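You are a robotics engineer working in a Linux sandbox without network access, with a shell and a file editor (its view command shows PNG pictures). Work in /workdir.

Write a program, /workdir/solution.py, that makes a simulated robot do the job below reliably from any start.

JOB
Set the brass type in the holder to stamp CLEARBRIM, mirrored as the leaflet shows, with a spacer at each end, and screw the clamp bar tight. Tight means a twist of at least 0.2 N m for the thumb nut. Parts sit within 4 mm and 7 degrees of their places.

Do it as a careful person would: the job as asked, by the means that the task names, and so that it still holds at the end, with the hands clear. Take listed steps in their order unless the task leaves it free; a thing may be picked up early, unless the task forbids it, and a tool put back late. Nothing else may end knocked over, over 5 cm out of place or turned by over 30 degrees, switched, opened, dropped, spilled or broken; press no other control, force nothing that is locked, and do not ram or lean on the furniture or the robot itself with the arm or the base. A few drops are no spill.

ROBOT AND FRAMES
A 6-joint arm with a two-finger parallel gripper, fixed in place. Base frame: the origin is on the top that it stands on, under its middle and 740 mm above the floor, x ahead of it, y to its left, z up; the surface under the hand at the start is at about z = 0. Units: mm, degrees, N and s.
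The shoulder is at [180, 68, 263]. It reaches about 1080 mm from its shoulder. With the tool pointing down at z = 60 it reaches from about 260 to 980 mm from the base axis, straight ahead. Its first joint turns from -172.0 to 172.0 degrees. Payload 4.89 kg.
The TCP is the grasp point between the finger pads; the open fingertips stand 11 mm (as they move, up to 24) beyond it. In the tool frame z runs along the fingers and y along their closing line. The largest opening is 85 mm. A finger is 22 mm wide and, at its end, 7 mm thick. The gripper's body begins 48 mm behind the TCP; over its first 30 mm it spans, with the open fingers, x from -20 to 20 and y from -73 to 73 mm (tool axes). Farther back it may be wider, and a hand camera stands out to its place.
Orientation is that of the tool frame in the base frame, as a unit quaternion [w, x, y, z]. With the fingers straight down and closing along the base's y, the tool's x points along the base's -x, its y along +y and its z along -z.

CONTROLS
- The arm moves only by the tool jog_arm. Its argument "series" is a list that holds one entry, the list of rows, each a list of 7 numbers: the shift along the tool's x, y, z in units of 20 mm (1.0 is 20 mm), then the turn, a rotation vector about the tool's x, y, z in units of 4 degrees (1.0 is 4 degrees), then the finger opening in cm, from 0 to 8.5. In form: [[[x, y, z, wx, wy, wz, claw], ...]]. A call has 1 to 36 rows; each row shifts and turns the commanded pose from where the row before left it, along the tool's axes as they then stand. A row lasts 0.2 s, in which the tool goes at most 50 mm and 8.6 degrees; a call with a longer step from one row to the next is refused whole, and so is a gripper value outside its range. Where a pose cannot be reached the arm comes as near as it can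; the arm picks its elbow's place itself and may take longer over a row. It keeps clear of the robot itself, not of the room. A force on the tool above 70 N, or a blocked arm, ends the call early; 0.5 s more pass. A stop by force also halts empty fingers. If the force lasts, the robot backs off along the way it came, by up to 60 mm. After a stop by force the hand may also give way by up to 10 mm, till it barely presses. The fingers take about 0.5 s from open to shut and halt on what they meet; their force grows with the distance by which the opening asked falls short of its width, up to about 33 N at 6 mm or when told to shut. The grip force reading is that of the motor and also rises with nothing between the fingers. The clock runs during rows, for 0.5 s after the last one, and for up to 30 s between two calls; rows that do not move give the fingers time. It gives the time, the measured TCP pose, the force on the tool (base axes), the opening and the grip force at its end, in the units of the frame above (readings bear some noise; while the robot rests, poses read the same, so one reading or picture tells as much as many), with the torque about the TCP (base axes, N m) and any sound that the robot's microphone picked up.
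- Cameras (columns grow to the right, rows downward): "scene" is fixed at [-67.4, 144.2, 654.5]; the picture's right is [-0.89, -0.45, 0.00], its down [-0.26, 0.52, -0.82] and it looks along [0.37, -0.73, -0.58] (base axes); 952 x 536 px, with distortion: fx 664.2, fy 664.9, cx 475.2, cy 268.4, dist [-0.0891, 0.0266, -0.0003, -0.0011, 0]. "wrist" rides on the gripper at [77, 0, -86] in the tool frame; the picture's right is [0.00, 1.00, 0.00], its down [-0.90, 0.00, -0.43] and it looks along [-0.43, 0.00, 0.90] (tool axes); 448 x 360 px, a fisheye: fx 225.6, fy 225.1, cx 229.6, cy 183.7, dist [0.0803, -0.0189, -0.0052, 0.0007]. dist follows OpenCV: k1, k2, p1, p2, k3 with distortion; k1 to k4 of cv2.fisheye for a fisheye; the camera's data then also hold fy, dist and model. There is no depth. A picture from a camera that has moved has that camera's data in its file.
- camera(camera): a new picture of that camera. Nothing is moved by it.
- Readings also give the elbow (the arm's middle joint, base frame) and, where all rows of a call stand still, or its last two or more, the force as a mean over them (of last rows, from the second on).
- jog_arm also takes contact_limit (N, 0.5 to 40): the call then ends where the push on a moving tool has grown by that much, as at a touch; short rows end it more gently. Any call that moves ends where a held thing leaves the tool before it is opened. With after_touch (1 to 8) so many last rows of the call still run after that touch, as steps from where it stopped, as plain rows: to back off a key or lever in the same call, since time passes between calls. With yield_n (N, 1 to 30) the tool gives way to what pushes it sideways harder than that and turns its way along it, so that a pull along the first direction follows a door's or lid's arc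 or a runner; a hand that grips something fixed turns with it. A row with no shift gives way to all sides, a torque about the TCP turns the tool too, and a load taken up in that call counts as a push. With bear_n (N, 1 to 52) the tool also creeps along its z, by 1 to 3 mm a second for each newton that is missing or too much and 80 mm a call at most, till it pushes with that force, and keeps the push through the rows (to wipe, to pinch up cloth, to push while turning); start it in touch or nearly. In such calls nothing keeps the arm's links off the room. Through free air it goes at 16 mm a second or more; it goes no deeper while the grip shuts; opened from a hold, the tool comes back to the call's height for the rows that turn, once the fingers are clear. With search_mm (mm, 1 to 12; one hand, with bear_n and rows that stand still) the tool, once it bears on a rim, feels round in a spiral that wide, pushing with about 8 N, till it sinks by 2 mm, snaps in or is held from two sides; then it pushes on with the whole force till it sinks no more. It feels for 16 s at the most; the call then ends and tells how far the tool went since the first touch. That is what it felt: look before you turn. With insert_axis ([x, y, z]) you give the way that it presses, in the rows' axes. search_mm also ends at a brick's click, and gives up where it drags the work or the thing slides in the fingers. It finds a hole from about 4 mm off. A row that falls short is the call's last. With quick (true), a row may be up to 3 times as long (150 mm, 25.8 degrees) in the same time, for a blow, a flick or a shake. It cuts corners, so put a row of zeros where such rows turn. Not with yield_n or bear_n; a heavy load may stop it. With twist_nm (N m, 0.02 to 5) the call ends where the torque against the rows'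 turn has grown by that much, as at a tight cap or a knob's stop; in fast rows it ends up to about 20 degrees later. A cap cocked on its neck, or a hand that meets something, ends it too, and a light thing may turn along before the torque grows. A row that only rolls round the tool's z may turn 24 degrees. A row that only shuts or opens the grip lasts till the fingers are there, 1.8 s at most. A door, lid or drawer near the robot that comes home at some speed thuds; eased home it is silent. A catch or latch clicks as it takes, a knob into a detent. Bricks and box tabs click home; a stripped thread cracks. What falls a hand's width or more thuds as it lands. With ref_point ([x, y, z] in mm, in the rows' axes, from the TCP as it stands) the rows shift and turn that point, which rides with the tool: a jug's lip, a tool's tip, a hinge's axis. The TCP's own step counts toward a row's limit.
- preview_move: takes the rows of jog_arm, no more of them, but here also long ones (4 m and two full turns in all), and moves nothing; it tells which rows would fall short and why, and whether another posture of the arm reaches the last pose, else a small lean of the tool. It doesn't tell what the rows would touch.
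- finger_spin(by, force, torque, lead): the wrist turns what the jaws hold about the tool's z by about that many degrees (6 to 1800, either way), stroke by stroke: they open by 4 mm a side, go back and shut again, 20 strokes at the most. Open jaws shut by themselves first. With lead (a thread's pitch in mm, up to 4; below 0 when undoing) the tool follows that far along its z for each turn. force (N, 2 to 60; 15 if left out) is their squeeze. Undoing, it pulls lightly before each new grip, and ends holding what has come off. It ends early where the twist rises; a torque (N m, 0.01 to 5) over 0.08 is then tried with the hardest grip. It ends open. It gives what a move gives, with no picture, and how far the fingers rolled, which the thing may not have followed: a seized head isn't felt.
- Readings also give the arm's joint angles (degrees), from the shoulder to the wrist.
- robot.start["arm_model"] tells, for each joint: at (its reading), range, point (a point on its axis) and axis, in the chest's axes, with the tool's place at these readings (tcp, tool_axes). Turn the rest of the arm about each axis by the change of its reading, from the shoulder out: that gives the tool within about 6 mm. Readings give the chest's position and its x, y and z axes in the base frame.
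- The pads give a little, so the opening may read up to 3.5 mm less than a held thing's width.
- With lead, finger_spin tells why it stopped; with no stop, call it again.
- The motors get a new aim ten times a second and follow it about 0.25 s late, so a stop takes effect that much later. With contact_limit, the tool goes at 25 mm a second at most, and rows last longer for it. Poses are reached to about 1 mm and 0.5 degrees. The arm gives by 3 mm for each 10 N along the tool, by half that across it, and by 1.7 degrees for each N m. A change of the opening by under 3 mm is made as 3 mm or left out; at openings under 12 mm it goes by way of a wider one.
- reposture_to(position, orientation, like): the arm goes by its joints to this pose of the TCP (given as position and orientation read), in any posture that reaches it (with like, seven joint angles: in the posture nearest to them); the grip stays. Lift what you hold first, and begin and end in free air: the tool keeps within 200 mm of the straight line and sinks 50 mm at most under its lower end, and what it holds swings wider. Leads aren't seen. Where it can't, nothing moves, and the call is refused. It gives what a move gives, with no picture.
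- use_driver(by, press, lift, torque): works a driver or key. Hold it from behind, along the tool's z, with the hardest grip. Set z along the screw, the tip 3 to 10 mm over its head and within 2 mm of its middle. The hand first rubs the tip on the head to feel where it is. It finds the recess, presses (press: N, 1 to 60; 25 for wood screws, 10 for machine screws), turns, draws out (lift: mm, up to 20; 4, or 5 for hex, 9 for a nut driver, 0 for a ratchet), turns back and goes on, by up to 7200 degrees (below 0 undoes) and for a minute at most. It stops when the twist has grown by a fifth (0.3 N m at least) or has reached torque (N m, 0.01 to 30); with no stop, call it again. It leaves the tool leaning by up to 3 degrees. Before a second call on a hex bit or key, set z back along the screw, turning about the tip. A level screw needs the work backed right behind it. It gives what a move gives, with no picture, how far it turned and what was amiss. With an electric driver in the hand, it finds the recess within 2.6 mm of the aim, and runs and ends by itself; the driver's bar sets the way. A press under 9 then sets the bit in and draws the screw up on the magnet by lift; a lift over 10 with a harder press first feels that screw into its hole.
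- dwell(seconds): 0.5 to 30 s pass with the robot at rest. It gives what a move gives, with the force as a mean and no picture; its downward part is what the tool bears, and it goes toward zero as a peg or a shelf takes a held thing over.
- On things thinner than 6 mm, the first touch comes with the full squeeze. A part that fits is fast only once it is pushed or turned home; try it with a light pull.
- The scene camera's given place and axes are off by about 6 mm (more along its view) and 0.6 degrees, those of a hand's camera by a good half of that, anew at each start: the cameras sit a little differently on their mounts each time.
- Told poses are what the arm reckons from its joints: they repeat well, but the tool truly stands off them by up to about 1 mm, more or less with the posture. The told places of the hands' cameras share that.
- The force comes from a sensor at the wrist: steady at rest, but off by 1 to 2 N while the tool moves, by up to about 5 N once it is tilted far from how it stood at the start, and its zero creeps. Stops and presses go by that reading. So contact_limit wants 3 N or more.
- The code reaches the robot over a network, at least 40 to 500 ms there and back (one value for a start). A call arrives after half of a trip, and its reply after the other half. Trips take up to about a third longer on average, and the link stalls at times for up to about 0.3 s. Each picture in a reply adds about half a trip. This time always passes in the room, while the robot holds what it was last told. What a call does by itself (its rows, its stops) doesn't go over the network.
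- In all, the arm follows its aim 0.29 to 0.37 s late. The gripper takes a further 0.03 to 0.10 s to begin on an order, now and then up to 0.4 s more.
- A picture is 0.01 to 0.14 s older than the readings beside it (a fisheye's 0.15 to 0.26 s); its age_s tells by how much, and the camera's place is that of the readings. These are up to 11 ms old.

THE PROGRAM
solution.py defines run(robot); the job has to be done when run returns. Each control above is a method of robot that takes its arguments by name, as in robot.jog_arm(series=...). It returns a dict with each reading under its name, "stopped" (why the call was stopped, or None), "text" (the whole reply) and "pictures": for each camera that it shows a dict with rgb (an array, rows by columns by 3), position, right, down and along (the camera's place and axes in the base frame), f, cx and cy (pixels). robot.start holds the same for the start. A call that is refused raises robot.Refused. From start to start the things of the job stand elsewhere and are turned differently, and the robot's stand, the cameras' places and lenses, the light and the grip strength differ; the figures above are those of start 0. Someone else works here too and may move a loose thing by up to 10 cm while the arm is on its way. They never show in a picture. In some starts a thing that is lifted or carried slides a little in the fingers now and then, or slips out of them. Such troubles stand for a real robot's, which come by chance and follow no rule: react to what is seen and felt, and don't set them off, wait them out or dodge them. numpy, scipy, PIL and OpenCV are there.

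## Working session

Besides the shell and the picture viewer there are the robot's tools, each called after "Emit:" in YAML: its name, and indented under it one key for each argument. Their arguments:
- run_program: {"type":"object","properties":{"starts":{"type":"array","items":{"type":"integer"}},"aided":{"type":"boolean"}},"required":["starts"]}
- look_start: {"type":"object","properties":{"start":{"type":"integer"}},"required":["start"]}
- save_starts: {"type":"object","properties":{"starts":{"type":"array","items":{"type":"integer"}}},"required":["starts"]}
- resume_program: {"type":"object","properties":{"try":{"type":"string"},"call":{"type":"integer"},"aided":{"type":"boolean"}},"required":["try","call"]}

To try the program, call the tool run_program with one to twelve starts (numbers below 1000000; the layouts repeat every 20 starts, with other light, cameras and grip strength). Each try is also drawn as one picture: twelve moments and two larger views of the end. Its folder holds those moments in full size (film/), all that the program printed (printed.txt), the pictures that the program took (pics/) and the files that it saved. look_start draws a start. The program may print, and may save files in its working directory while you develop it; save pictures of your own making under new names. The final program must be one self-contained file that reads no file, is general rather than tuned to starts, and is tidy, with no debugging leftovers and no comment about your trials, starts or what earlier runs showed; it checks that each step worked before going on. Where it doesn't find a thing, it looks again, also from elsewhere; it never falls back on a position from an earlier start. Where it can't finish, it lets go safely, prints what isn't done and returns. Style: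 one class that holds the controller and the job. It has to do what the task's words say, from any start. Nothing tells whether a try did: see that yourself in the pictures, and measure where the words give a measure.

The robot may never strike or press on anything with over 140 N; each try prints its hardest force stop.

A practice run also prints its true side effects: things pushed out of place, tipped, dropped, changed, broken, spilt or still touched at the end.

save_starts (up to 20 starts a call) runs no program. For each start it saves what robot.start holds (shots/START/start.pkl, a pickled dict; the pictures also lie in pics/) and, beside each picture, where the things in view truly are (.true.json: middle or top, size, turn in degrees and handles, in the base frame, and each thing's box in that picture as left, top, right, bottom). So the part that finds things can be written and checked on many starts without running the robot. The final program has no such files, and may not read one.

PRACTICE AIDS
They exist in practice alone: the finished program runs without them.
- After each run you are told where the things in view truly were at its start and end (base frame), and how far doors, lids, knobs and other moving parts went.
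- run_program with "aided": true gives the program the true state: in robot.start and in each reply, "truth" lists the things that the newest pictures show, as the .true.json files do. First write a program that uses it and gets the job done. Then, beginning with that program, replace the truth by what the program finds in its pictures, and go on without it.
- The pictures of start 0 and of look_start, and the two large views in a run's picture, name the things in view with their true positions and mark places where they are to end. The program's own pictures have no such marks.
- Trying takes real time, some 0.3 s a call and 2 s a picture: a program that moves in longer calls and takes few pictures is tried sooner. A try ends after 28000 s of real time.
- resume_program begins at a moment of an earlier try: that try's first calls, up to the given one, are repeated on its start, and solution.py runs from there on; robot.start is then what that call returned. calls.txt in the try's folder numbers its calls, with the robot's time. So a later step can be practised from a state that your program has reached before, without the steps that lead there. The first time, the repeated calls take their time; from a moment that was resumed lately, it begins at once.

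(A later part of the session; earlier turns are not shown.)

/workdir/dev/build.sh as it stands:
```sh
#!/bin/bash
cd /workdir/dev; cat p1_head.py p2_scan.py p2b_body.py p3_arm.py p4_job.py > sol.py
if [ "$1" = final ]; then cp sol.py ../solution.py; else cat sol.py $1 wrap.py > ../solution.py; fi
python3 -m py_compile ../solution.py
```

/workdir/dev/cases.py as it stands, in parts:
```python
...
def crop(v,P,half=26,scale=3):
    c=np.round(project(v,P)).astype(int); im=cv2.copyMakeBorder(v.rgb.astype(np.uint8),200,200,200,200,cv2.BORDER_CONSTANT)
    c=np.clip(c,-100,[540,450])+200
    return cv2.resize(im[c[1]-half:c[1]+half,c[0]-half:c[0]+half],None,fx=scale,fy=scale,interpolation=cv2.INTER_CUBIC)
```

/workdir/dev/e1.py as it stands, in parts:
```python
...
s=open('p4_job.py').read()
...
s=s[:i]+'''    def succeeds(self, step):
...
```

View /workdir/runs/044_start155/film.png

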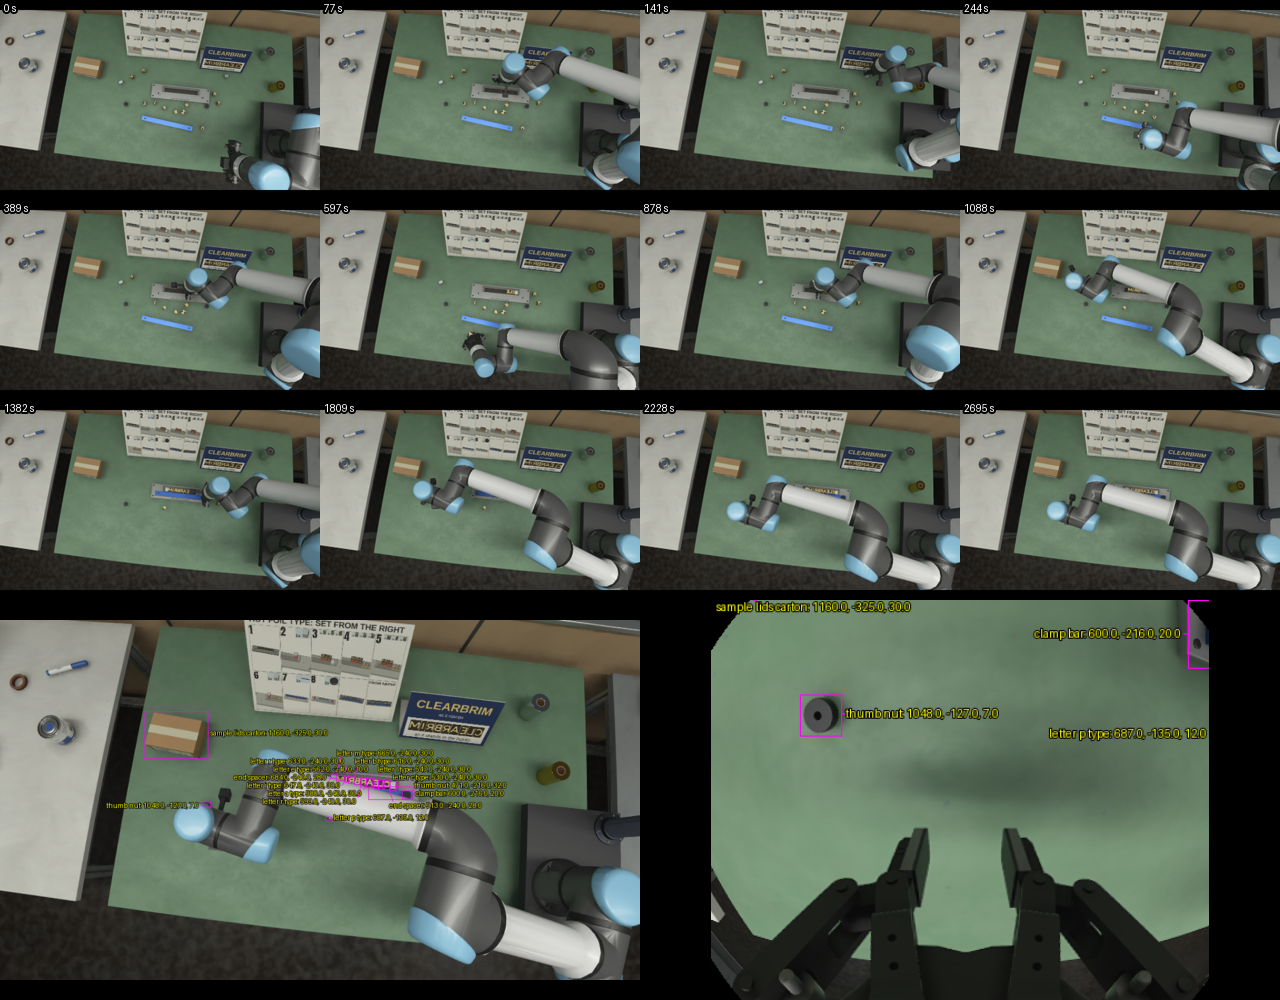

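Emit:
resume_program:
  try: "044_start155"
  call: 1019

```text
start 155: the program ran to its end; ended at 2108 s after 233 calls; force stops 0; side effects: none; picture: runs/045_start155/film.png
truly, at the start (base frame, mm): end spacer middle [957.0, -260.0, 10.0], turned -58.0 degrees; letter c type middle [459.0, -43.0, 12.0], turned -102.0 degrees; letter l type middle [804.0, -150.0, 12.0], turned -160.0 degrees; letter e type middle [831.0, -342.0, 12.0], turned -82.0 degrees; letter a type middle [896.0, -299.0, 12.0], turned 59.0 degrees; letter r type middle [560.0, -167.0, 12.0], turned 38.0 degrees; letter b type middle [620.0, -118.0, 12.0], turned -160.0 degrees; letter r type middle [403.0, -246.0, 12.0], turned -179.0 degrees; letter i type middle [744.0, -159.0, 12.0], turned 165.0 degrees; letter m type middle [576.0, -122.0, 12.0], turned -114.0 degrees; end spacer middle [336.0, -364.0, 10.0], turned -84.0 degrees; clamp bar middle [662.0, -50.0, 6.0], turned -7.0 degrees; thumb nut middle [440.0, -172.0, 7.0], turned 104.0 degrees; thumb nut middle [911.0, -135.0, 7.0], turned -123.0 degrees; letter t type middle [375.0, -195.0, 12.0], turned -180.0 degrees
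truly, at the end (base frame, mm): end spacer middle [684.0, -240.0, 28.0], turned -180.0 degrees; letter c type middle [530.0, -240.0, 30.0], turned -180.0 degrees; letter l type middle [547.0, -240.0, 30.0], turned -180.0 degrees; letter e type middle [562.0, -240.0, 30.0], turned -180.0 degrees; letter a type middle [580.0, -240.0, 30.0], turned -180.0 degrees; letter r type middle [599.0, -240.0, 30.0], turned -180.0 degrees; letter b type middle [616.0, -240.0, 30.0], turned -180.0 degrees; letter r type middle [633.0, -240.0, 30.0], turned -180.0 degrees; letter i type middle [647.0, -240.0, 30.0], turned -180.0 degrees; letter m type middle [665.0, -240.0, 30.0], turned -180.0 degrees; end spacer middle [513.0, -240.0, 28.0], turned 0.0 degrees; clamp bar middle [600.0, -216.0, 20.0], turned 0.0 degrees; thumb nut middle [471.0, -216.0, 32.0], turned 178.0 degrees; thumb nut middle [729.0, -216.0, 32.0], turned 141.0 degrees; letter p type middle [687.0, -135.0, 12.0], turned 176.0 degrees; leaflet middle [736.0, -534.0, 133.0], turned -179.0 degrees
CLEARBRIM is set and clamped.
```

```bash
cd /workdir/runs/045_start155; grep -v 'preview would' log.txt | sed -n 1,110p | cut -c1-190; grep -c preview log.txt
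```

```text
> work [] 
> let_go [] 
   #1 jog_arm t=1669 [943.0, -59.0, 90.1] F [-0.2, -0.5, -0.7] Tz -0.01 gap 39.9  
< let_go None 
> advance [] 
> retrieve [] 
> hunt [nut [1048.15 -126.57    7.17]] 
   #2 jog_arm t=1670 [943.0, -59.0, 90.1] F [0.0, -0.4, -0.9] Tz -0.01 gap 39.9  
   #3 preview every row is in reach
   #4 jog_arm t=1672 [943.0, -58.9, 154.3] F [0.3, -0.2, -1.0] Tz -0.02 gap 39.9  
   #5 jog_arm t=1677 [900.2, -174.0, 154.2] F [0.4, -0.2, -0.3] Tz -0.01 gap 39.9  
   #6 view 0
> candidates [V nut] 
< candidates [[1048.09 -126.12    7.1 ] [ 744.93 -212.98   16.  ] [ 775.99 -204.46   16.  ]] 
> examine [nut [1048.09 -126.12    7.1 ]] 
> views_round [[1048.09 -126.12    7.1 ] 66] 
   #7 preview every row is in reach
   #8 jog_arm t=1682 [942.8, -193.0, 90.7] F [0.2, 0.2, -0.2] Tz 0.01 gap 39.9  
   #9 view 1
   #17 preview every row is in reach
   #18 jog_arm t=1686 [926.6, -99.2, 89.8] F [0.0, -0.3, -0.5] Tz 0.0 gap 39.9  
   #19 view 2
   #21 preview every row is in reach
   #22 jog_arm t=1689 [980.5, -20.9, 89.2] F [-0.6, -0.4, -0.7] Tz -0.01 gap 39.9  
   #23 view 3
   #26 preview every row is in reach
   #27 jog_arm t=1698 [932.6, -140.1, 89.5] F [0.1, -0.3, -0.3] Tz 0.0 gap 39.9  
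   #28 jog_arm t=1699 [927.2, -153.6, 89.8] F [0.5, 0.2, -0.3] Tz -0.01 gap 39.9  
   #29 view 4
   #31 preview every row is in reach
   #32 jog_arm t=1702 [943.1, -59.6, 89.0] F [0.2, -0.5, -0.2] Tz 0.0 gap 39.9  
   #33 view 5
< views_round [V V V V V] 
< examine <nut [1048.35 -126.62    7.26] up [0. 0. 1.]> 
< hunt <nut [1048.35 -126.62    7.26] up [0. 0. 1.]> 
> lose [nut [1048.35 -126.62    7.26] True] 
< lose None 
> choose_roll [<nut [1048.35 -126.62    7.26] up [0. 0. 1.]>] 
   #116 preview every row is in reach
< choose_roll <nut [1054.42 -131.82    9.05] 139.43 -30 -30.00 38 [-8.   -0.    8.29] -5.35> 
> lift [<nut [1048.35 -126.62    7.26] up [0. 0. 1.]> <nut [1054.42 -131.82    9.05] 139.43 -30 -30.00 38 [-8.   -0.    8.29] -5.35>] 
   #117 jog_arm t=1735 [942.9, -59.6, 98.5] F [0.1, 0.1, -0.2] Tz -0.01 gap 39.9  
   #118 jog_arm t=1740 [1044.9, -124.0, 96.4] F [-0.1, -0.7, -0.3] Tz 0.08 gap 39.9  
   #119 jog_arm t=1741 [1044.9, -123.9, 96.2] F [-0.6, -0.5, 0.2] Tz 0.09 gap 36.9  
   #120 jog_arm{'contact_limit': 5} t=1746 [1045.6, -124.0, 30.1] F [-0.3, -0.7, 0.3] Tz 0.09 gap 36.9  
   #121 jog_arm t=1747 [1046.1, -124.2, 30.7] F [-0.2, -0.5, 1.9] Tz 0.06 gap 23.9  
   #122 jog_arm t=1748 [1045.9, -124.2, 35.4] F [0.1, -1.0, -0.9] Tz 0.07 gap 23.9  
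   #123 jog_arm t=1750 [1046.4, -124.5, 95.3] F [-0.3, -0.7, -0.6] Tz 0.07 gap 23.9  
< lift None 
> put_aside [] 
   #124 preview every row is in reach
> carry [[ 749.95 -130.68    0.6   113.25] 66.71] 
   #125 jog_arm t=1754 [748.2, -128.2, 96.1] F [0.3, -0.7, -0.7] Tz 0.03 gap 23.9  
< carry 8.89 
> touch_down [8.89 8] 
   #126 jog_arm{'contact_limit': 5} t=1759 [748.1, -126.9, 32.6] F [0.9, -0.8, 0.1] Tz 0.03 gap 23.9  
   #127 jog_arm{'contact_limit': 3} t=1761 [748.2, -126.8, 30.9] F [0.8, -1.0, 0.2] Tz 0.04 gap 23.9 stopped in row 5: the force on the tool changed by as much as was aske {'stopped in row 5
   #128 jog_arm{'contact_limit': 3} t=1762 [748.2, -126.7, 30.9] F [0.9, -0.9, 0.6] Tz 0.03 gap 23.9 stopped in row 6: the force on the tool changed by as much as was aske {'stopped in row 6
< touch_down 1.29 
> release [] 
   #129 jog_arm t=1764 [748.2, -126.8, 30.9] F [0.9, -0.9, -0.2] Tz 0.02 gap 30.0  
   #130 jog_arm t=1766 [748.3, -126.7, 75.4] F [0.2, -0.8, -0.3] Tz 0.03 gap 30.0  
   #131 jog_arm t=1767 [748.3, -126.7, 75.2] F [0.4, -0.8, -0.1] Tz 0.02 gap 39.9  
< release None 
> lose [nut [ 749.95 -130.68    0.6   113.25]] 
< lose None 
< put_aside None 
> hunt [nut [ 749.95 -130.68    0.6 ]] 
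   #132 jog_arm t=1768 [748.3, -126.8, 75.2] F [0.4, -0.7, -0.1] Tz 0.02 gap 39.9  
   #133 preview every row is in reach
   #134 jog_arm t=1769 [748.1, -127.3, 150.9] F [0.9, -0.9, -0.5] Tz 0.0 gap 39.9  
   #135 jog_arm t=1771 [750.5, -177.7, 154.6] F [-0.8, -0.1, -0.3] Tz 0.0 gap 39.9  
   #136 view 6
> candidates [V nut] 
< candidates [[ 749.07 -129.43    7.1 ] [ 736.85 -215.39   16.  ]] 
> examine [nut [ 749.07 -129.43    7.1 ]] 
> views_round [[ 749.07 -129.43    7.1 ] 66] 
   #137 preview every row is in reach
   #138 jog_arm t=1776 [644.2, -196.6, 89.7] F [-0.1, -0.2, 0.0] Tz 0.0 gap 39.9  
   #139 view 7
   #140 preview every row is in reach
   #141 jog_arm t=1779 [853.9, -195.4, 88.7] F [-0.5, -0.4, -0.9] Tz -0.02 gap 39.9  
   #142 view 8
   #143 preview every row is in reach
   #144 jog_arm t=1781 [722.2, -251.7, 89.5] F [0.0, -0.1, 0.3] Tz 0.0 gap 39.9  
   #145 view 9
   #146 preview every row is in reach
   #147 jog_arm t=1784 [870.5, -102.6, 90.3] F [-0.2, -0.5, 0.3] Tz -0.01 gap 39.9  
   #148 view 10
   #149 preview every row is in reach
   #150 jog_arm t=1786 [816.1, -235.7, 90.3] F [-0.3, -0.3, -0.4] Tz -0.02 gap 39.9  
   #151 view 11
   #152 preview every row is in reach
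   #153 jog_arm t=1789 [816.1, -24.0, 90.3] F [0.2, 0.1, -0.1] Tz -0.01 gap 39.9  
   #154 view 12
   #155 preview every row is in reach
   #156 jog_arm t=1791 [870.5, -157.3, 89.9] F [0.3, -0.4, 0.0] Tz -0.01 gap 39.9  
   #157 view 13
   #158 preview every row is in reach
   #159 jog_arm t=1794 [722.5, -7.7, 89.9] F [-0.1, -0.8, -0.4] Tz 0.0 gap 39.9  
   #160 view 14
< views_round [V V V V V V V V] 
< examine <nut [ 749.61 -129.67    7.11] up [0. 0. 1.]> 
< hunt <nut [ 749.61 -129.67    7.11] up [0. 0. 1.]> 
< retrieve None 
> check_row [[<spacer [ 513.29 -240.36   18.4   180.02]> <C [ 530.29 -240.36   18.4   180.02]> <L [ 546.79 -240.35   18.4   180.02]> <E [ 562.29 -240.34   18.4   180.02]> <A [ 580.29 -240.34
> first_amiss [[<spacer [ 513.29 -240.36   18.4   180.02]> <C [ 530.29 -240.36   18.4   180.02]> <L [ 546.79 -240.35   18.4   180.02]> <E [ 562.29 -240.34   18.4   180.02]> <A [ 580.29 -240.
   #161 preview every row is in reach
   #162 jog_arm t=1814 [722.7, -7.8, 125.1] F [-0.4, -0.1, -0.1] Tz -0.01 gap 39.9  
   #163 jog_arm t=1818 [599.7, -260.8, 124.2] F [0.3, 0.1, 0.1] Tz -0.01 gap 39.9  
114
```

```bash
cd /workdir/dev; mkdir -p bak6; cp p1_head.py p2_scan.py p2b_body.py p3_arm.py p4_job.py bak6/; ./build.sh final; cp ../solution.py bak6/solution.py; awk 'length>120' ../solution.py | wc -l; wc -l ../solution.py; python3 -m pyflakes ../solution.py 2>&1 | head; grep -n "open(\|pickle\|truth" ../solution.py
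```

```text
0
1746 ../solution.py
python3.13: No module named pyflakes
```

Emit:
run_program:
  starts: [160,161,162,163,164,165,166,167,168,169,170,175]

```text
start 160: the program ran to its end; ended at 1740 s after 921 calls; force stops 0; side effects: none; picture: runs/046_start160/film.png
truly, at the start (base frame, mm): end spacer middle [331.0, -318.0, 10.0], turned -61.0 degrees; letter c type middle [159.0, -766.0, 12.0], turned -169.0 degrees; letter l type middle [124.0, -412.0, 12.0], turned 54.0 degrees; letter e type middle [238.0, -400.0, 12.0], turned 73.0 degrees; letter a type middle [316.0, -453.0, 12.0], turned -104.0 degrees; letter r type middle [123.0, -676.0, 12.0], turned -77.0 degrees; letter b type middle [126.0, -577.0, 12.0], turned -30.0 degrees; letter r type middle [162.0, -877.0, 12.0], turned -149.0 degrees; letter i type middle [150.0, -481.0, 12.0], turned -74.0 degrees; letter m type middle [159.0, -631.0, 12.0], turned -93.0 degrees; end spacer middle [253.0, -792.0, 10.0], turned -39.0 degrees; clamp bar middle [54.0, -659.0, 6.0], turned -98.0 degrees; thumb nut middle [306.0, -877.0, 7.0], turned 108.0 degrees; thumb nut middle [305.0, -271.0, 7.0], turned 20.0 degrees; leaflet middle [522.0, -421.0, 133.0], turned -98.0 degrees; letter p type middle [135.0, -513.0, 12.0], turned -94.0 degrees
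truly, at the end (base frame, mm): end spacer middle [240.0, -516.0, 28.0], turned -90.0 degrees; letter c type middle [240.0, -670.0, 30.0], turned -90.0 degrees; letter l type middle [240.0, -653.0, 30.0], turned -90.0 degrees; letter e type middle [240.0, -638.0, 30.0], turned -90.0 degrees; letter a type middle [240.0, -620.0, 30.0], turned -90.0 degrees; letter r type middle [240.0, -601.0, 30.0], turned -90.0 degrees; letter b type middle [240.0, -584.0, 30.0], turned -90.0 degrees; letter r type middle [240.0, -567.0, 30.0], turned -90.0 degrees; letter i type middle [240.0, -553.0, 30.0], turned -90.0 degrees; letter m type middle [240.0, -535.0, 30.0], turned -90.0 degrees; end spacer middle [240.0, -687.0, 28.0], turned -90.0 degrees; clamp bar middle [216.0, -600.0, 20.0], turned -90.0 degrees; thumb nut middle [216.0, -729.0, 32.0], turned -6.0 degrees; thumb nut middle [216.0, -471.0, 32.0], turned 12.0 degrees; letter p type middle [135.0, -513.0, 12.0], turned -94.0 degrees; letter t type middle [195.0, -825.0, 12.0], turned -90.0 degrees
Mishap: the spacer did not reach the slot's floor
Mishap: the spacer did not reach the slot's floor
Mishap: the B did not reach the slot's floor
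Mishap: the nut slipped in the fingers
CLEARBRIM is set and clamped.

start 161: the program ran to its end; ended at 1391 s after 569 calls; force stops 0; side effects: none; picture: runs/046_start161/film.png
truly, at the start (base frame, mm): end spacer middle [686.0, -334.0, 10.0], turned -68.0 degrees; letter c type middle [369.0, -152.0, 12.0], turned 143.0 degrees; letter l type middle [738.0, -127.0, 12.0], turned -64.0 degrees; letter e type middle [743.0, -238.0, 12.0], turned -156.0 degrees; letter a type middle [796.0, -346.0, 12.0], turned -165.0 degrees; letter r type middle [472.0, -164.0, 12.0], turned 162.0 degrees; letter b type middle [509.0, -119.0, 12.0], turned -82.0 degrees; letter r type middle [423.0, -139.0, 12.0], turned 154.0 degrees; letter i type middle [751.0, -183.0, 12.0], turned 150.0 degrees; letter m type middle [531.0, -162.0, 12.0], turned 166.0 degrees; end spacer middle [290.0, -228.0, 10.0], turned 88.0 degrees; clamp bar middle [535.0, -38.0, 6.0], turned 171.0 degrees; thumb nut middle [256.0, -355.0, 7.0], turned -70.0 degrees; thumb nut middle [900.0, -337.0, 7.0], turned -174.0 degrees; letter p type middle [637.0, -135.0, 12.0], turned 176.0 degrees; letter t type middle [325.0, -195.0, 12.0], turned -180.0 degrees
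truly, at the end (base frame, mm): end spacer middle [634.0, -240.0, 28.0], turned -180.0 degrees; letter c type middle [480.0, -240.0, 30.0], turned -180.0 degrees; letter l type middle [497.0, -240.0, 30.0], turned -180.0 degrees; letter e type middle [512.0, -240.0, 30.0], turned -180.0 degrees; letter a type middle [530.0, -240.0, 30.0], turned -180.0 degrees; letter r type middle [583.0, -240.0, 30.0], turned -180.0 degrees; letter b type middle [566.0, -240.0, 30.0], turned -180.0 degrees; letter r type middle [549.0, -240.0, 30.0], turned -180.0 degrees; letter i type middle [597.0, -240.0, 30.0], turned 0.0 degrees; letter m type middle [615.0, -240.0, 30.0], turned -180.0 degrees; end spacer middle [463.0, -240.0, 28.0], turned 0.0 degrees; clamp bar middle [550.0, -216.0, 20.0], turned 180.0 degrees; thumb nut middle [421.0, -216.0, 32.0], turned 45.0 degrees; thumb nut middle [679.0, -216.0, 32.0], turned -65.0 degrees; letter p type middle [637.0, -135.0, 12.0], turned 176.0 degrees; letter t type middle [325.0, -195.0, 12.0], turned -180.0 degrees
CLEARBRIM is set and clamped.

start 162: the program ran to its end; ended at 1224 s after 570 calls; force stops 0; side effects: none; picture: runs/046_start162/film.png
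truly, at the start (base frame, mm): end spacer middle [772.0, -152.0, 10.0], turned -104.0 degrees; letter c type middle [586.0, -169.0, 12.0], turned -134.0 degrees; letter l type middle [733.0, -127.0, 12.0], turned 90.0 degrees; letter e type middle [708.0, -359.0, 12.0], turned -178.0 degrees; letter a type middle [795.0, -301.0, 12.0], turned -114.0 degrees; letter r type middle [535.0, -128.0, 12.0], turned 149.0 degrees; letter b type middle [637.0, -173.0, 12.0], turned -162.0 degrees; letter r type middle [452.0, -160.0, 12.0], turned -7.0 degrees; letter i type middle [754.0, -286.0, 12.0], turned 157.0 degrees; letter m type middle [580.0, -92.0, 12.0], turned -29.0 degrees; end spacer middle [298.0, -336.0, 10.0], turned 49.0 degrees; clamp bar middle [706.0, 10.0, 6.0], turned 18.0 degrees; thumb nut middle [377.0, -310.0, 7.0], turned 0.0 degrees; thumb nut middle [840.0, -110.0, 7.0], turned 152.0 degrees; letter t type middle [375.0, -195.0, 12.0], turned -180.0 degrees; proof card middle [370.0, -459.0, 72.0], turned -180.0 degrees
truly, at the end (base frame, mm): end spacer middle [684.0, -240.0, 28.0], turned 180.0 degrees; letter c type middle [530.0, -240.0, 30.0], turned 180.0 degrees; letter l type middle [547.0, -240.0, 30.0], turned 180.0 degrees; letter e type middle [562.0, -240.0, 30.0], turned 180.0 degrees; letter a type middle [580.0, -240.0, 30.0], turned 180.0 degrees; letter r type middle [599.0, -240.0, 30.0], turned 180.0 degrees; letter b type middle [616.0, -240.0, 30.0], turned 180.0 degrees; letter r type middle [633.0, -240.0, 30.0], turned 180.0 degrees; letter i type middle [647.0, -240.0, 30.0], turned 180.0 degrees; letter m type middle [665.0, -240.0, 30.0], turned 180.0 degrees; end spacer middle [513.0, -240.0, 28.0],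 turned 180.0 degrees; clamp bar middle [600.0, -216.0, 20.0], turned 0.0 degrees; thumb nut middle [471.0, -216.0, 32.0], turned 90.0 degrees; thumb nut middle [729.0, -216.0, 32.0], turned 67.0 degrees; letter p type middle [687.0, -135.0, 12.0], turned 176.0 degrees; leaflet middle [763.0, -500.0, 133.0], turned 179.0 degrees
CLEARBRIM is set and clamped.

start 163: the program ran to its end; ended at 1239 s after 578 calls; force stops 0; side effects: none; picture: runs/046_start163/film.png
truly, at the start (base frame, mm): end spacer middle [556.0, -765.0, 10.0], turned 173.0 degrees; letter c type middle [233.0, -408.0, 12.0], turned 162.0 degrees; letter l type middle [417.0, -736.0, 12.0], turned -64.0 degrees; letter e type middle [321.0, -755.0, 12.0], turned 125.0 degrees; letter a type middle [345.0, -837.0, 12.0], turned 21.0 degrees; letter r type middle [322.0, -485.0, 12.0], turned 30.0 degrees; letter b type middle [263.0, -484.0, 12.0], turned 159.0 degrees; letter r type middle [208.0, -455.0, 12.0], turned 73.0 degrees; letter i type middle [288.0, -780.0, 12.0], turned -76.0 degrees; letter m type middle [300.0, -527.0, 12.0], turned 145.0 degrees; end spacer middle [65.0, -528.0, 10.0], turned 169.0 degrees; clamp bar middle [388.0, -377.0, 6.0], turned 142.0 degrees; thumb nut middle [178.0, -280.0, 7.0], turned -58.0 degrees; thumb nut middle [533.0, -645.0, 7.0], turned -79.0 degrees; letter t type middle [127.0, -403.0, 12.0], turned 135.0 degrees; letter p type middle [390.0, -581.0, 12.0], turned 131.0 degrees
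truly, at the end (base frame, mm): end spacer middle [314.0, -654.0, 28.0], turned -45.0 degrees; letter c type middle [205.0, -545.0, 30.0], turned 135.0 degrees; letter l type middle [217.0, -556.0, 30.0], turned 135.0 degrees; letter e type middle [228.0, -567.0, 30.0], turned 135.0 degrees; letter a type middle [240.0, -580.0, 30.0], turned 135.0 degrees; letter r type middle [253.0, -593.0, 30.0], turned 135.0 degrees; letter b type middle [266.0, -605.0, 30.0], turned 135.0 degrees; letter r type middle [278.0, -617.0, 30.0], turned 135.0 degrees; letter i type middle [288.0, -628.0, 30.0], turned 135.0 degrees; letter m type middle [300.0, -640.0, 30.0], turned 135.0 degrees; end spacer middle [193.0, -533.0, 28.0], turned -45.0 degrees; clamp bar middle [271.0, -577.0, 20.0], turned 135.0 degrees; thumb nut middle [181.0, -486.0, 32.0], turned 44.0 degrees; thumb nut middle [363.0, -668.0, 32.0], turned 24.0 degrees; letter p type middle [390.0, -581.0, 12.0], turned 131.0 degrees; leaflet middle [198.0, -883.0, 133.0], turned 136.0 degrees
CLEARBRIM is set and clamped.

start 164: the program ran to its end; ended at 1725 s after 830 calls; force stops 0; side effects: none; picture: runs/046_start164/film.png
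truly, at the start (base frame, mm): end spacer middle [217.0, 822.0, 10.0], turned -84.0 degrees; letter c type middle [33.0, 413.0, 12.0], turned -68.0 degrees; letter l type middle [60.0, 791.0, 12.0], turned 63.0 degrees; letter e type middle [55.0, 845.0, 12.0], turned -155.0 degrees; letter a type middle [244.0, 866.0, 12.0], turned -117.0 degrees; letter r type middle [74.0, 509.0, 12.0], turned -144.0 degrees; letter b type middle [27.0, 557.0, 12.0], turned -92.0 degrees; letter r type middle [187.0, 437.0, 12.0], turned 94.0 degrees; letter i type middle [116.0, 799.0, 12.0], turned 62.0 degrees; letter m type middle [24.0, 502.0, 12.0], turned -91.0 degrees; end spacer middle [169.0, 340.0, 10.0], turned 167.0 degrees; clamp bar middle [-36.0, 544.0, 6.0], turned -98.0 degrees; thumb nut middle [277.0, 582.0, 7.0], turned -47.0 degrees; thumb nut middle [-5.0, 812.0, 7.0], turned 91.0 degrees; letter t type middle [95.0, 375.0, 12.0], turned -90.0 degrees; letter p type middle [35.0, 687.0, 12.0], turned -94.0 degrees
truly, at the end (base frame, mm): end spacer middle [140.0, 684.0, 28.0], turned -90.0 degrees; letter c type middle [141.0, 530.0, 30.0], turned -90.0 degrees; letter l type middle [141.0, 547.0, 30.0], turned -90.0 degrees; letter e type middle [141.0, 562.0, 30.0], turned -90.0 degrees; letter a type middle [141.0, 580.0, 30.0], turned -90.0 degrees; letter r type middle [141.0, 598.0, 30.0], turned -90.0 degrees; letter b type middle [141.0, 616.0, 30.0], turned -90.0 degrees; letter r type middle [141.0, 633.0, 30.0], turned -90.0 degrees; letter i type middle [141.0, 647.0, 30.0], turned 90.0 degrees; letter m type middle [140.0, 665.0, 30.0], turned -90.0 degrees; end spacer middle [141.0, 513.0, 28.0], turned 90.0 degrees; clamp bar middle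 [116.0, 600.0, 20.0], turned -90.0 degrees; thumb nut middle [116.0, 471.0, 32.0], turned -101.0 degrees; thumb nut middle [116.0, 729.0, 32.0], turned 153.0 degrees; letter p type middle [35.0, 687.0, 12.0], turned -94.0 degrees; letter t type middle [95.0, 375.0, 12.0], turned -90.0 degrees
Mishap: the E did not reach the slot's floor
Mishap: the A slipped in the fingers
CLEARBRIM is set and clamped.

start 165: the program ran to its end; ended at 1431 s after 566 calls; force stops 0; side effects: none; picture: runs/046_start165/film.png
truly, at the start (base frame, mm): end spacer middle [760.0, -327.0, 10.0], turned 177.0 degrees; letter c type middle [457.0, -90.0, 12.0], turned -107.0 degrees; letter l type middle [779.0, -60.0, 12.0], turned 159.0 degrees; letter e type middle [837.0, -227.0, 12.0], turned -13.0 degrees; letter a type middle [845.0, -324.0, 12.0], turned -58.0 degrees; letter r type middle [506.0, -139.0, 12.0], turned -169.0 degrees; letter b type middle [624.0, -159.0, 12.0], turned -166.0 degrees; letter r type middle [422.0, -174.0, 12.0], turned 154.0 degrees; letter i type middle [738.0, -163.0, 12.0], turned 5.0 degrees; letter m type middle [569.0, -175.0, 12.0], turned -173.0 degrees; end spacer middle [348.0, -113.0, 10.0], turned -155.0 degrees; clamp bar middle [595.0, 25.0, 6.0], turned 130.0 degrees; thumb nut middle [374.0, -274.0, 7.0], turned -80.0 degrees; thumb nut middle [900.0, -186.0, 7.0], turned 40.0 degrees; proof card middle [370.0, -459.0, 72.0], turned -180.0 degrees; letter t type middle [375.0, -195.0, 12.0], turned -180.0 degrees
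truly, at the end (base frame, mm): end spacer middle [684.0, -240.0, 28.0], turned -180.0 degrees; letter c type middle [530.0, -240.0, 30.0], turned -180.0 degrees; letter l type middle [547.0, -240.0, 30.0], turned -180.0 degrees; letter e type middle [562.0, -240.0, 30.0], turned -180.0 degrees; letter a type middle [580.0, -239.0, 30.0], turned -180.0 degrees; letter r type middle [599.0, -240.0, 30.0], turned -180.0 degrees; letter b type middle [616.0, -239.0, 30.0], turned -180.0 degrees; letter r type middle [633.0, -239.0, 30.0], turned -180.0 degrees; letter i type middle [648.0, -239.0, 30.0], turned -180.0 degrees; letter m type middle [665.0, -239.0, 30.0], turned 180.0 degrees; end spacer middle [513.0, -240.0, 28.0], turned 0.0 degrees; clamp bar middle [601.0, -216.0, 20.0], turned 180.0 degrees; thumb nut middle [471.0, -216.0, 32.0], turned -4.0 degrees; thumb nut middle [729.0, -216.0, 32.0], turned 153.0 degrees; letter p type middle [687.0, -135.0, 12.0], turned 176.0 degrees; leaflet middle [766.0, -485.0, 133.0], turned 177.0 degrees
CLEARBRIM is set and clamped.

start 166: the program ran to its end; ended at 1749 s after 816 calls; force stops 0; side effects: none; picture: runs/046_start166/film.png
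truly, at the start (base frame, mm): end spacer middle [544.0, -749.0, 10.0], turned 68.0 degrees; letter c type middle [191.0, -385.0, 12.0], turned -80.0 degrees; letter l type middle [423.0, -761.0, 12.0], turned -16.0 degrees; letter e type middle [284.0, -800.0, 12.0], turned -93.0 degrees; letter a type middle [389.0, -888.0, 12.0], turned -98.0 degrees; letter r type middle [281.0, -473.0, 12.0], turned 131.0 degrees; letter b type middle [371.0, -531.0, 12.0], turned -92.0 degrees; letter r type middle [149.0, -320.0, 12.0], turned 54.0 degrees; letter i type middle [453.0, -701.0, 12.0], turned -83.0 degrees; letter m type middle [304.0, -518.0, 12.0], turned -57.0 degrees; end spacer middle [72.0, -347.0, 10.0], turned -49.0 degrees; clamp bar middle [397.0, -415.0, 6.0], turned -26.0 degrees; thumb nut middle [259.0, -749.0, 7.0], turned -19.0 degrees; thumb nut middle [436.0, -603.0, 7.0], turned -11.0 degrees; letter t type middle [127.0, -403.0, 12.0], turned 135.0 degrees; letter p type middle [390.0, -581.0, 12.0], turned 131.0 degrees
truly, at the end (base frame, mm): end spacer middle [314.0, -654.0, 28.0], turned -45.0 degrees; letter c type middle [205.0, -545.0, 30.0], turned 135.0 degrees; letter l type middle [217.0, -556.0, 30.0], turned 135.0 degrees; letter e type middle [228.0, -567.0, 30.0], turned 135.0 degrees; letter a type middle [241.0, -580.0, 30.0], turned 135.0 degrees; letter r type middle [254.0, -593.0, 30.0], turned 135.0 degrees; letter b type middle [266.0, -605.0, 30.0], turned 135.0 degrees; letter r type middle [278.0, -617.0, 30.0], turned 135.0 degrees; letter i type middle [288.0, -628.0, 30.0], turned -45.0 degrees; letter m type middle [300.0, -640.0, 30.0], turned 135.0 degrees; end spacer middle [193.0, -533.0, 28.0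], turned 135.0 degrees; clamp bar middle [272.0, -577.0, 20.0], turned -45.0 degrees; thumb nut middle [181.0, -486.0, 32.0], turned 53.0 degrees; thumb nut middle [363.0, -668.0, 32.0], turned 89.0 degrees; letter p type middle [390.0, -581.0, 12.0], turned 131.0 degrees; leaflet middle [190.0, -907.0, 133.0], turned 133.0 degrees
Mishap: the spacer did not reach the slot's floor
CLEARBRIM is set and clamped.

start 167: the program ran to its end; ended at 1382 s after 716 calls; force stops 0; side effects: none; picture: runs/046_start167/film.png
truly, at the start (base frame, mm): end spacer middle [289.0, -242.0, 10.0], turned -169.0 degrees; letter c type middle [183.0, -670.0, 12.0], turned -23.0 degrees; letter l type middle [258.0, -343.0, 12.0], turned 24.0 degrees; letter e type middle [282.0, -293.0, 12.0], turned -5.0 degrees; letter a type middle [369.0, -399.0, 12.0], turned -177.0 degrees; letter r type middle [356.0, -496.0, 12.0], turned -134.0 degrees; letter b type middle [218.0, -607.0, 12.0], turned 179.0 degrees; letter r type middle [368.0, -704.0, 12.0], turned -82.0 degrees; letter i type middle [178.0, -420.0, 12.0], turned 98.0 degrees; letter m type middle [206.0, -543.0, 12.0], turned -63.0 degrees; end spacer middle [417.0, -823.0, 10.0], turned -166.0 degrees; clamp bar middle [88.0, -556.0, 6.0], turned -72.0 degrees; thumb nut middle [203.0, -830.0, 7.0], turned -3.0 degrees; thumb nut middle [154.0, -233.0, 7.0], turned -83.0 degrees; leaflet middle [525.0, -374.0, 133.0], turned -86.0 degrees; letter p type middle [185.0, -463.0, 12.0], turned -94.0 degrees
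truly, at the end (base frame, mm): end spacer middle [290.0, -466.0, 28.0], turned -90.0 degrees; letter c type middle [290.0, -620.0, 30.0], turned -90.0 degrees; letter l type middle [290.0, -603.0, 30.0], turned -90.0 degrees; letter e type middle [290.0, -588.0, 30.0], turned -90.0 degrees; letter a type middle [290.0, -570.0, 30.0], turned -90.0 degrees; letter r type middle [290.0, -551.0, 30.0], turned -90.0 degrees; letter b type middle [290.0, -534.0, 30.0], turned -90.0 degrees; letter r type middle [290.0, -517.0, 30.0], turned -90.0 degrees; letter i type middle [290.0, -503.0, 30.0], turned 90.0 degrees; letter m type middle [290.0, -485.0, 30.0], turned -90.0 degrees; end spacer middle [290.0, -637.0, 28.0], turned 90.0 degrees; clamp bar middle [266.0, -550.0, 20.0], turned -90.0 degrees; thumb nut middle [266.0, -679.0, 32.0], turned -124.0 degrees; thumb nut middle [266.0, -421.0, 32.0], turned 159.0 degrees; letter p type middle [185.0, -463.0, 12.0], turned -94.0 degrees; leaflet middle [525.0, -374.0, 133.0], turned -86.0 degrees
CLEARBRIM is set and clamped.

start 168: the program ran to its end; ended at 1788 s after 849 calls; force stops 0; side effects: none; picture: runs/046_start168/film.png
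truly, at the start (base frame, mm): end spacer middle [822.0, -133.0, 10.0], turned 178.0 degrees; letter c type middle [435.0, -162.0, 12.0], turned 69.0 degrees; letter l type middle [787.0, -211.0, 12.0], turned 127.0 degrees; letter e type middle [782.0, -127.0, 12.0], turned -48.0 degrees; letter a type middle [784.0, -284.0, 12.0], turned 30.0 degrees; letter r type middle [613.0, -119.0, 12.0], turned -177.0 degrees; letter b type middle [640.0, -166.0, 12.0], turned 3.0 degrees; letter r type middle [553.0, -292.0, 12.0], turned -119.0 degrees; letter i type middle [865.0, -195.0, 12.0], turned 0.0 degrees; letter m type middle [572.0, -150.0, 12.0], turned 158.0 degrees; end spacer middle [300.0, -57.0, 10.0], turned 4.0 degrees; clamp bar middle [557.0, -21.0, 6.0], turned 8.0 degrees; thumb nut middle [271.0, -324.0, 7.0], turned 39.0 degrees; thumb nut middle [939.0, -161.0, 7.0], turned -130.0 degrees; letter t type middle [375.0, -195.0, 12.0], turned -180.0 degrees; proof card middle [370.0, -459.0, 72.0], turned -180.0 degrees
truly, at the end (base frame, mm): end spacer middle [684.0, -240.0, 28.0], turned -180.0 degrees; letter c type middle [530.0, -240.0, 30.0], turned -180.0 degrees; letter l type middle [547.0, -240.0, 30.0], turned -180.0 degrees; letter e type middle [562.0, -240.0, 30.0], turned -180.0 degrees; letter a type middle [580.0, -240.0, 30.0], turned -180.0 degrees; letter r type middle [633.0, -240.0, 30.0], turned -180.0 degrees; letter b type middle [616.0, -240.0, 30.0], turned -180.0 degrees; letter r type middle [599.0, -240.0, 30.0], turned -180.0 degrees; letter i type middle [647.0, -240.0, 30.0], turned 0.0 degrees; letter m type middle [665.0, -240.0, 30.0], turned -180.0 degrees; end spacer middle [513.0, -240.0, 28.0],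 turned -180.0 degrees; clamp bar middle [600.0, -216.0, 20.0], turned 0.0 degrees; thumb nut middle [471.0, -216.0, 32.0], turned 154.0 degrees; thumb nut middle [729.0, -216.0, 32.0], turned -43.0 degrees; letter p type middle [687.0, -135.0, 12.0], turned 176.0 degrees; leaflet middle [793.0, -427.0, 133.0], turned -180.0 degrees
Mishap: the A slipped in the fingers
Mishap: the I slipped in the fingers
Mishap: the I slipped in the fingers
Mishap: the bar slipped in the fingers
CLEARBRIM is set and clamped.

start 169: the program ran to its end; ended at 1246 s after 572 calls; force stops 0; side effects: none; picture: runs/046_start169/film.png
truly, at the start (base frame, mm): end spacer middle [821.0, -294.0, 10.0], turned -34.0 degrees; letter c type middle [373.0, -43.0, 12.0], turned 71.0 degrees; letter l type middle [683.0, 8.0, 12.0], turned 159.0 degrees; letter e type middle [739.0, -191.0, 12.0], turned 155.0 degrees; letter a type middle [662.0, -285.0, 12.0], turned -150.0 degrees; letter r type middle [451.0, -123.0, 12.0], turned 16.0 degrees; letter b type middle [583.0, -102.0, 12.0], turned 10.0 degrees; letter r type middle [414.0, -261.0, 12.0], turned -141.0 degrees; letter i type middle [647.0, -30.0, 12.0], turned 167.0 degrees; letter m type middle [545.0, -53.0, 12.0], turned 16.0 degrees; end spacer middle [311.0, -218.0, 10.0], turned 62.0 degrees; clamp bar middle [435.0, 33.0, 6.0], turned -8.0 degrees; thumb nut middle [583.0, -240.0, 7.0], turned 119.0 degrees; thumb nut middle [804.0, -89.0, 7.0], turned 42.0 degrees
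truly, at the end (base frame, mm): end spacer middle [463.0, -190.0, 28.0], turned 0.0 degrees; letter c type middle [480.0, -190.0, 30.0], turned 180.0 degrees; letter l type middle [497.0, -190.0, 30.0], turned 180.0 degrees; letter e type middle [512.0, -190.0, 30.0], turned 180.0 degrees; letter a type middle [530.0, -190.0, 30.0], turned 180.0 degrees; letter r type middle [548.0, -190.0, 30.0], turned 180.0 degrees; letter b type middle [566.0, -190.0, 30.0], turned 180.0 degrees; letter r type middle [583.0, -190.0, 30.0], turned 180.0 degrees; letter i type middle [597.0, -190.0, 30.0], turned 0.0 degrees; letter m type middle [615.0, -190.0, 30.0], turned 180.0 degrees; end spacer middle [634.0, -190.0, 28.0], turned 0.0 degrees; clamp bar middle [550.0, -166.0, 20.0], turned 0.0 degrees; thumb nut middle [421.0, -166.0, 32.0], turned -3.0 degrees; thumb nut middle [679.0, -166.0, 32.0], turned 133.0 degrees; letter p type middle [637.0, -85.0, 12.0], turned 176.0 degrees; leaflet middle [708.0, -450.0, 133.0], turned 175.0 degrees
CLEARBRIM is set and clamped.

start 170: the program ran to its end; ended at 1575 s after 737 calls; force stops 0; side effects: none; picture: runs/046_start170/film.png
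truly, at the start (base frame, mm): end spacer middle [880.0, -94.0, 10.0], turned -159.0 degrees; letter c type middle [464.0, -83.0, 12.0], turned -81.0 degrees; letter l type middle [837.0, -100.0, 12.0], turned -94.0 degrees; letter e type middle [897.0, -145.0, 12.0], turned 38.0 degrees; letter a type middle [785.0, -231.0, 12.0], turned -155.0 degrees; letter r type middle [519.0, -104.0, 12.0], turned 116.0 degrees; letter b type middle [642.0, -40.0, 12.0], turned 177.0 degrees; letter r type middle [431.0, -268.0, 12.0], turned 93.0 degrees; letter i type middle [773.0, -110.0, 12.0], turned 152.0 degrees; letter m type middle [567.0, -96.0, 12.0], turned -147.0 degrees; end spacer middle [322.0, -90.0, 10.0], turned -94.0 degrees; clamp bar middle [596.0, 74.0, 6.0], turned -163.0 degrees; thumb nut middle [336.0, -49.0, 7.0], turned -158.0 degrees; thumb nut middle [593.0, -258.0, 7.0], turned -2.0 degrees; proof card middle [370.0, -409.0, 72.0], turned -180.0 degrees; letter t type middle [375.0, -145.0, 12.0], turned -180.0 degrees
truly, at the end (base frame, mm): end spacer middle [684.0, -190.0, 28.0], turned 0.0 degrees; letter c type middle [530.0, -190.0, 30.0], turned -180.0 degrees; letter l type middle [547.0, -190.0, 30.0], turned -180.0 degrees; letter e type middle [562.0, -190.0, 30.0], turned -180.0 degrees; letter a type middle [580.0, -190.0, 30.0], turned -180.0 degrees; letter r type middle [599.0, -190.0, 30.0], turned -180.0 degrees; letter b type middle [616.0, -190.0, 30.0], turned -180.0 degrees; letter r type middle [633.0, -190.0, 30.0], turned -180.0 degrees; letter i type middle [648.0, -190.0, 30.0], turned 0.0 degrees; letter m type middle [665.0, -190.0, 30.0], turned -180.0 degrees; end spacer middle [513.0, -190.0, 28.0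], turned 0.0 degrees; clamp bar middle [600.0, -166.0, 20.0], turned -180.0 degrees; thumb nut middle [729.0, -166.0, 32.0], turned 106.0 degrees; thumb nut middle [471.0, -166.0, 32.0], turned 67.0 degrees; letter p type middle [687.0, -85.0, 12.0], turned 176.0 degrees; leaflet middle [750.0, -434.0, 133.0], turned -167.0 degrees
CLEARBRIM is set and clamped.

start 175: the program ran to its end; ended at 1452 s after 661 calls; force stops 0; side effects: none; picture: runs/046_start175/film.png
truly, at the start (base frame, mm): end spacer middle [957.0, -260.0, 10.0], turned -58.0 degrees; letter c type middle [459.0, -43.0, 12.0], turned -102.0 degrees; letter l type middle [804.0, -150.0, 12.0], turned -160.0 degrees; letter e type middle [831.0, -342.0, 12.0], turned -82.0 degrees; letter a type middle [896.0, -299.0, 12.0], turned 59.0 degrees; letter r type middle [560.0, -167.0, 12.0], turned 38.0 degrees; letter b type middle [620.0, -118.0, 12.0], turned -160.0 degrees; letter r type middle [403.0, -246.0, 12.0], turned -179.0 degrees; letter i type middle [744.0, -159.0, 12.0], turned 165.0 degrees; letter m type middle [576.0, -122.0, 12.0], turned -114.0 degrees; end spacer middle [336.0, -364.0, 10.0], turned -84.0 degrees; clamp bar middle [662.0, -50.0, 6.0], turned -7.0 degrees; thumb nut middle [440.0, -172.0, 7.0], turned 104.0 degrees; thumb nut middle [911.0, -135.0, 7.0], turned -123.0 degrees; proof card middle [370.0, -459.0, 72.0], turned -180.0 degrees; foil roll middle [100.0, -525.0, 40.0], turned -180.0 degrees
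truly, at the end (base frame, mm): end spacer middle [684.0, -240.0, 28.0], turned 0.0 degrees; letter c type middle [530.0, -240.0, 30.0], turned -180.0 degrees; letter l type middle [547.0, -240.0, 30.0], turned -180.0 degrees; letter e type middle [562.0, -240.0, 30.0], turned -180.0 degrees; letter a type middle [580.0, -240.0, 30.0], turned -180.0 degrees; letter r type middle [599.0, -240.0, 30.0], turned -180.0 degrees; letter b type middle [616.0, -240.0, 30.0], turned -180.0 degrees; letter r type middle [633.0, -240.0, 30.0], turned -180.0 degrees; letter i type middle [647.0, -240.0, 30.0], turned -180.0 degrees; letter m type middle [665.0, -240.0, 30.0], turned -180.0 degrees; end spacer middle [513.0, -240.0, 28.0], turned 0.0 degrees; clamp bar middle [600.0, -216.0, 20.0], turned -180.0 degrees; thumb nut middle [471.0, -216.0, 32.0], turned 176.0 degrees; thumb nut middle [729.0, -216.0, 32.0], turned -11.0 degrees; letter p type middle [687.0, -135.0, 12.0], turned 176.0 degrees; leaflet middle [736.0, -534.0, 133.0], turned -179.0 degrees
CLEARBRIM is set and clamped.
```

View /workdir/runs/046_start168/film.png

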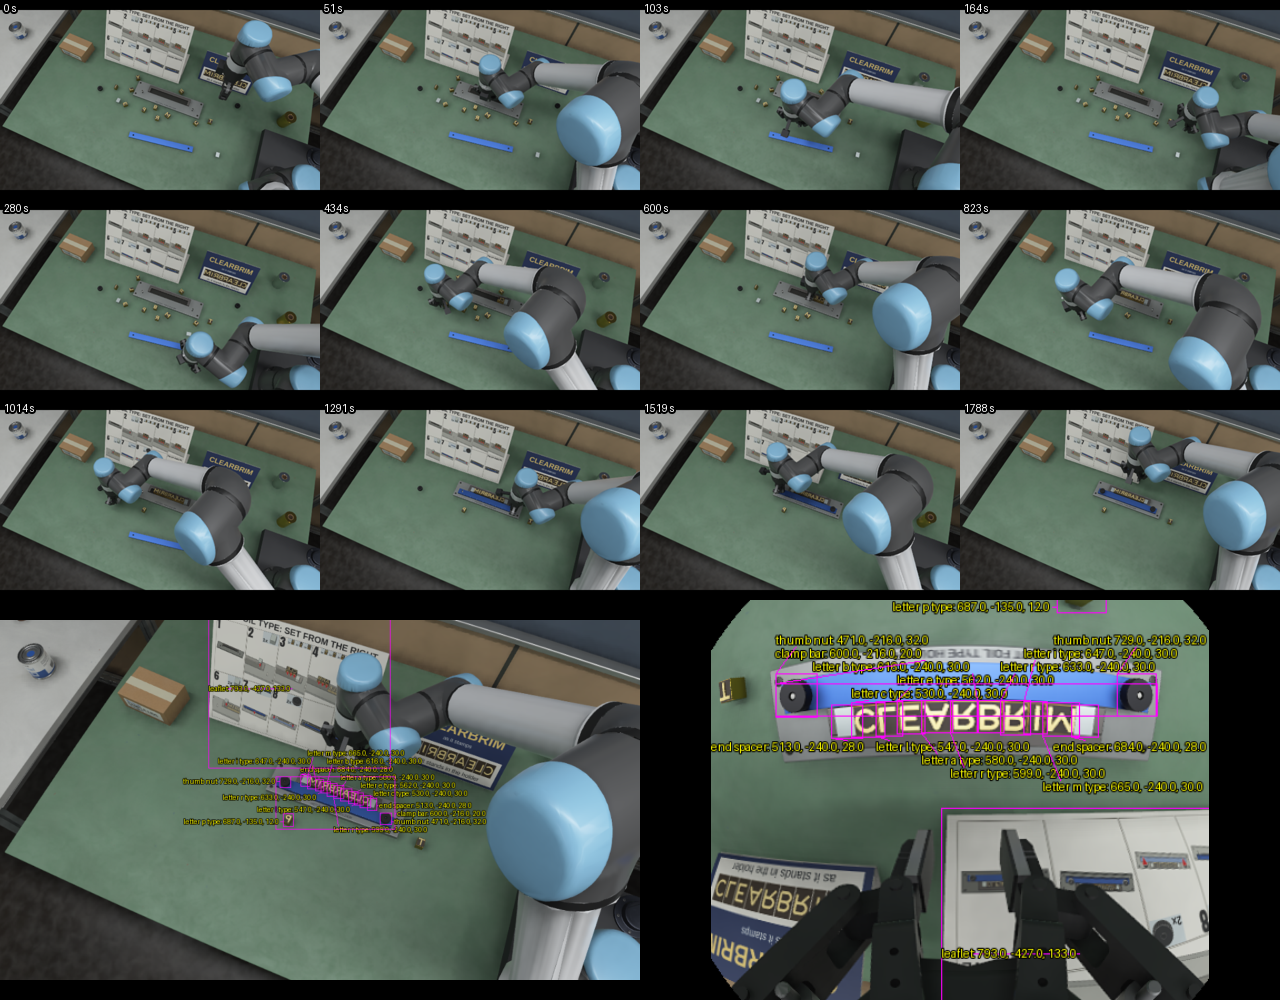

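```bash
cd /workdir/runs; python3 - <<'EOF'
import glob, json
from PIL import Image, ImageDraw
runs=sorted(glob.glob('046_start*'))
sheet=Image.new('RGB',(448*3,230*4))
for i,r in enumerate(runs):
    f=sorted(glob.glob(r+'/pics/*wrist.png'), key=lambda s:int(s.split('/')[-1].split('_')[0]))[-1]
    im=Image.open(f).convert('RGB').crop((74,50,374,204)).resize((448,230),Image.LANCZOS)
    ImageDraw.Draw(im).text((4,4),r+' '+f.split('/')[-1],fill='yellow')
    sheet.paste(im,(448*(i%3),230*(i//3)))
sheet.save('/workdir/dev/z.png')
EOF
cmp /workdir/solution.py 046_start160/solution.py && echo same; grep -n '#' /workdir/solution.py | cut -c1-140
```

```text
same
19:# Holder, in its own frame.
28:# Width, depth and height of the loose things.
36:# Parts without a letter that lie level, but on a wrong face: what they are and how they are turned.
37:# A spacer's foot is chamfered, so that face shows smaller than its top.
42:# Hand and arm. The "tip" is the point between the ends of the nearly shut fingers.
50:# Where the wrist camera looks from: x and y in the holder's frame, and on which side of the hand it is.
70:# Centre lines of the mirrored letters, as they stand in the holder.
85:# ---------------------------------------------------------------- geometry
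148:# ---------------------------------------------------------------- cameras
217:# ---------------------------------------------------------------- outlines
342:# ---------------------------------------------------------------- searching
395:# ---------------------------------------------------------------- small parts
607:# ---------------------------------------------------------------- tumbled things
608:# A "body" is a thing in any attitude: its kind, its middle, and its own axes (z is its top).
832:    # ------------------------------------------------------------ motion
962:    # ------------------------------------------------------------ looking
1056:    # ------------------------------------------------------------ what lies where
1129:    # ------------------------------------------------------------ lost and tumbled things
1378:    # ------------------------------------------------------------ taking and putting down
1479:    # ------------------------------------------------------------ the job
```

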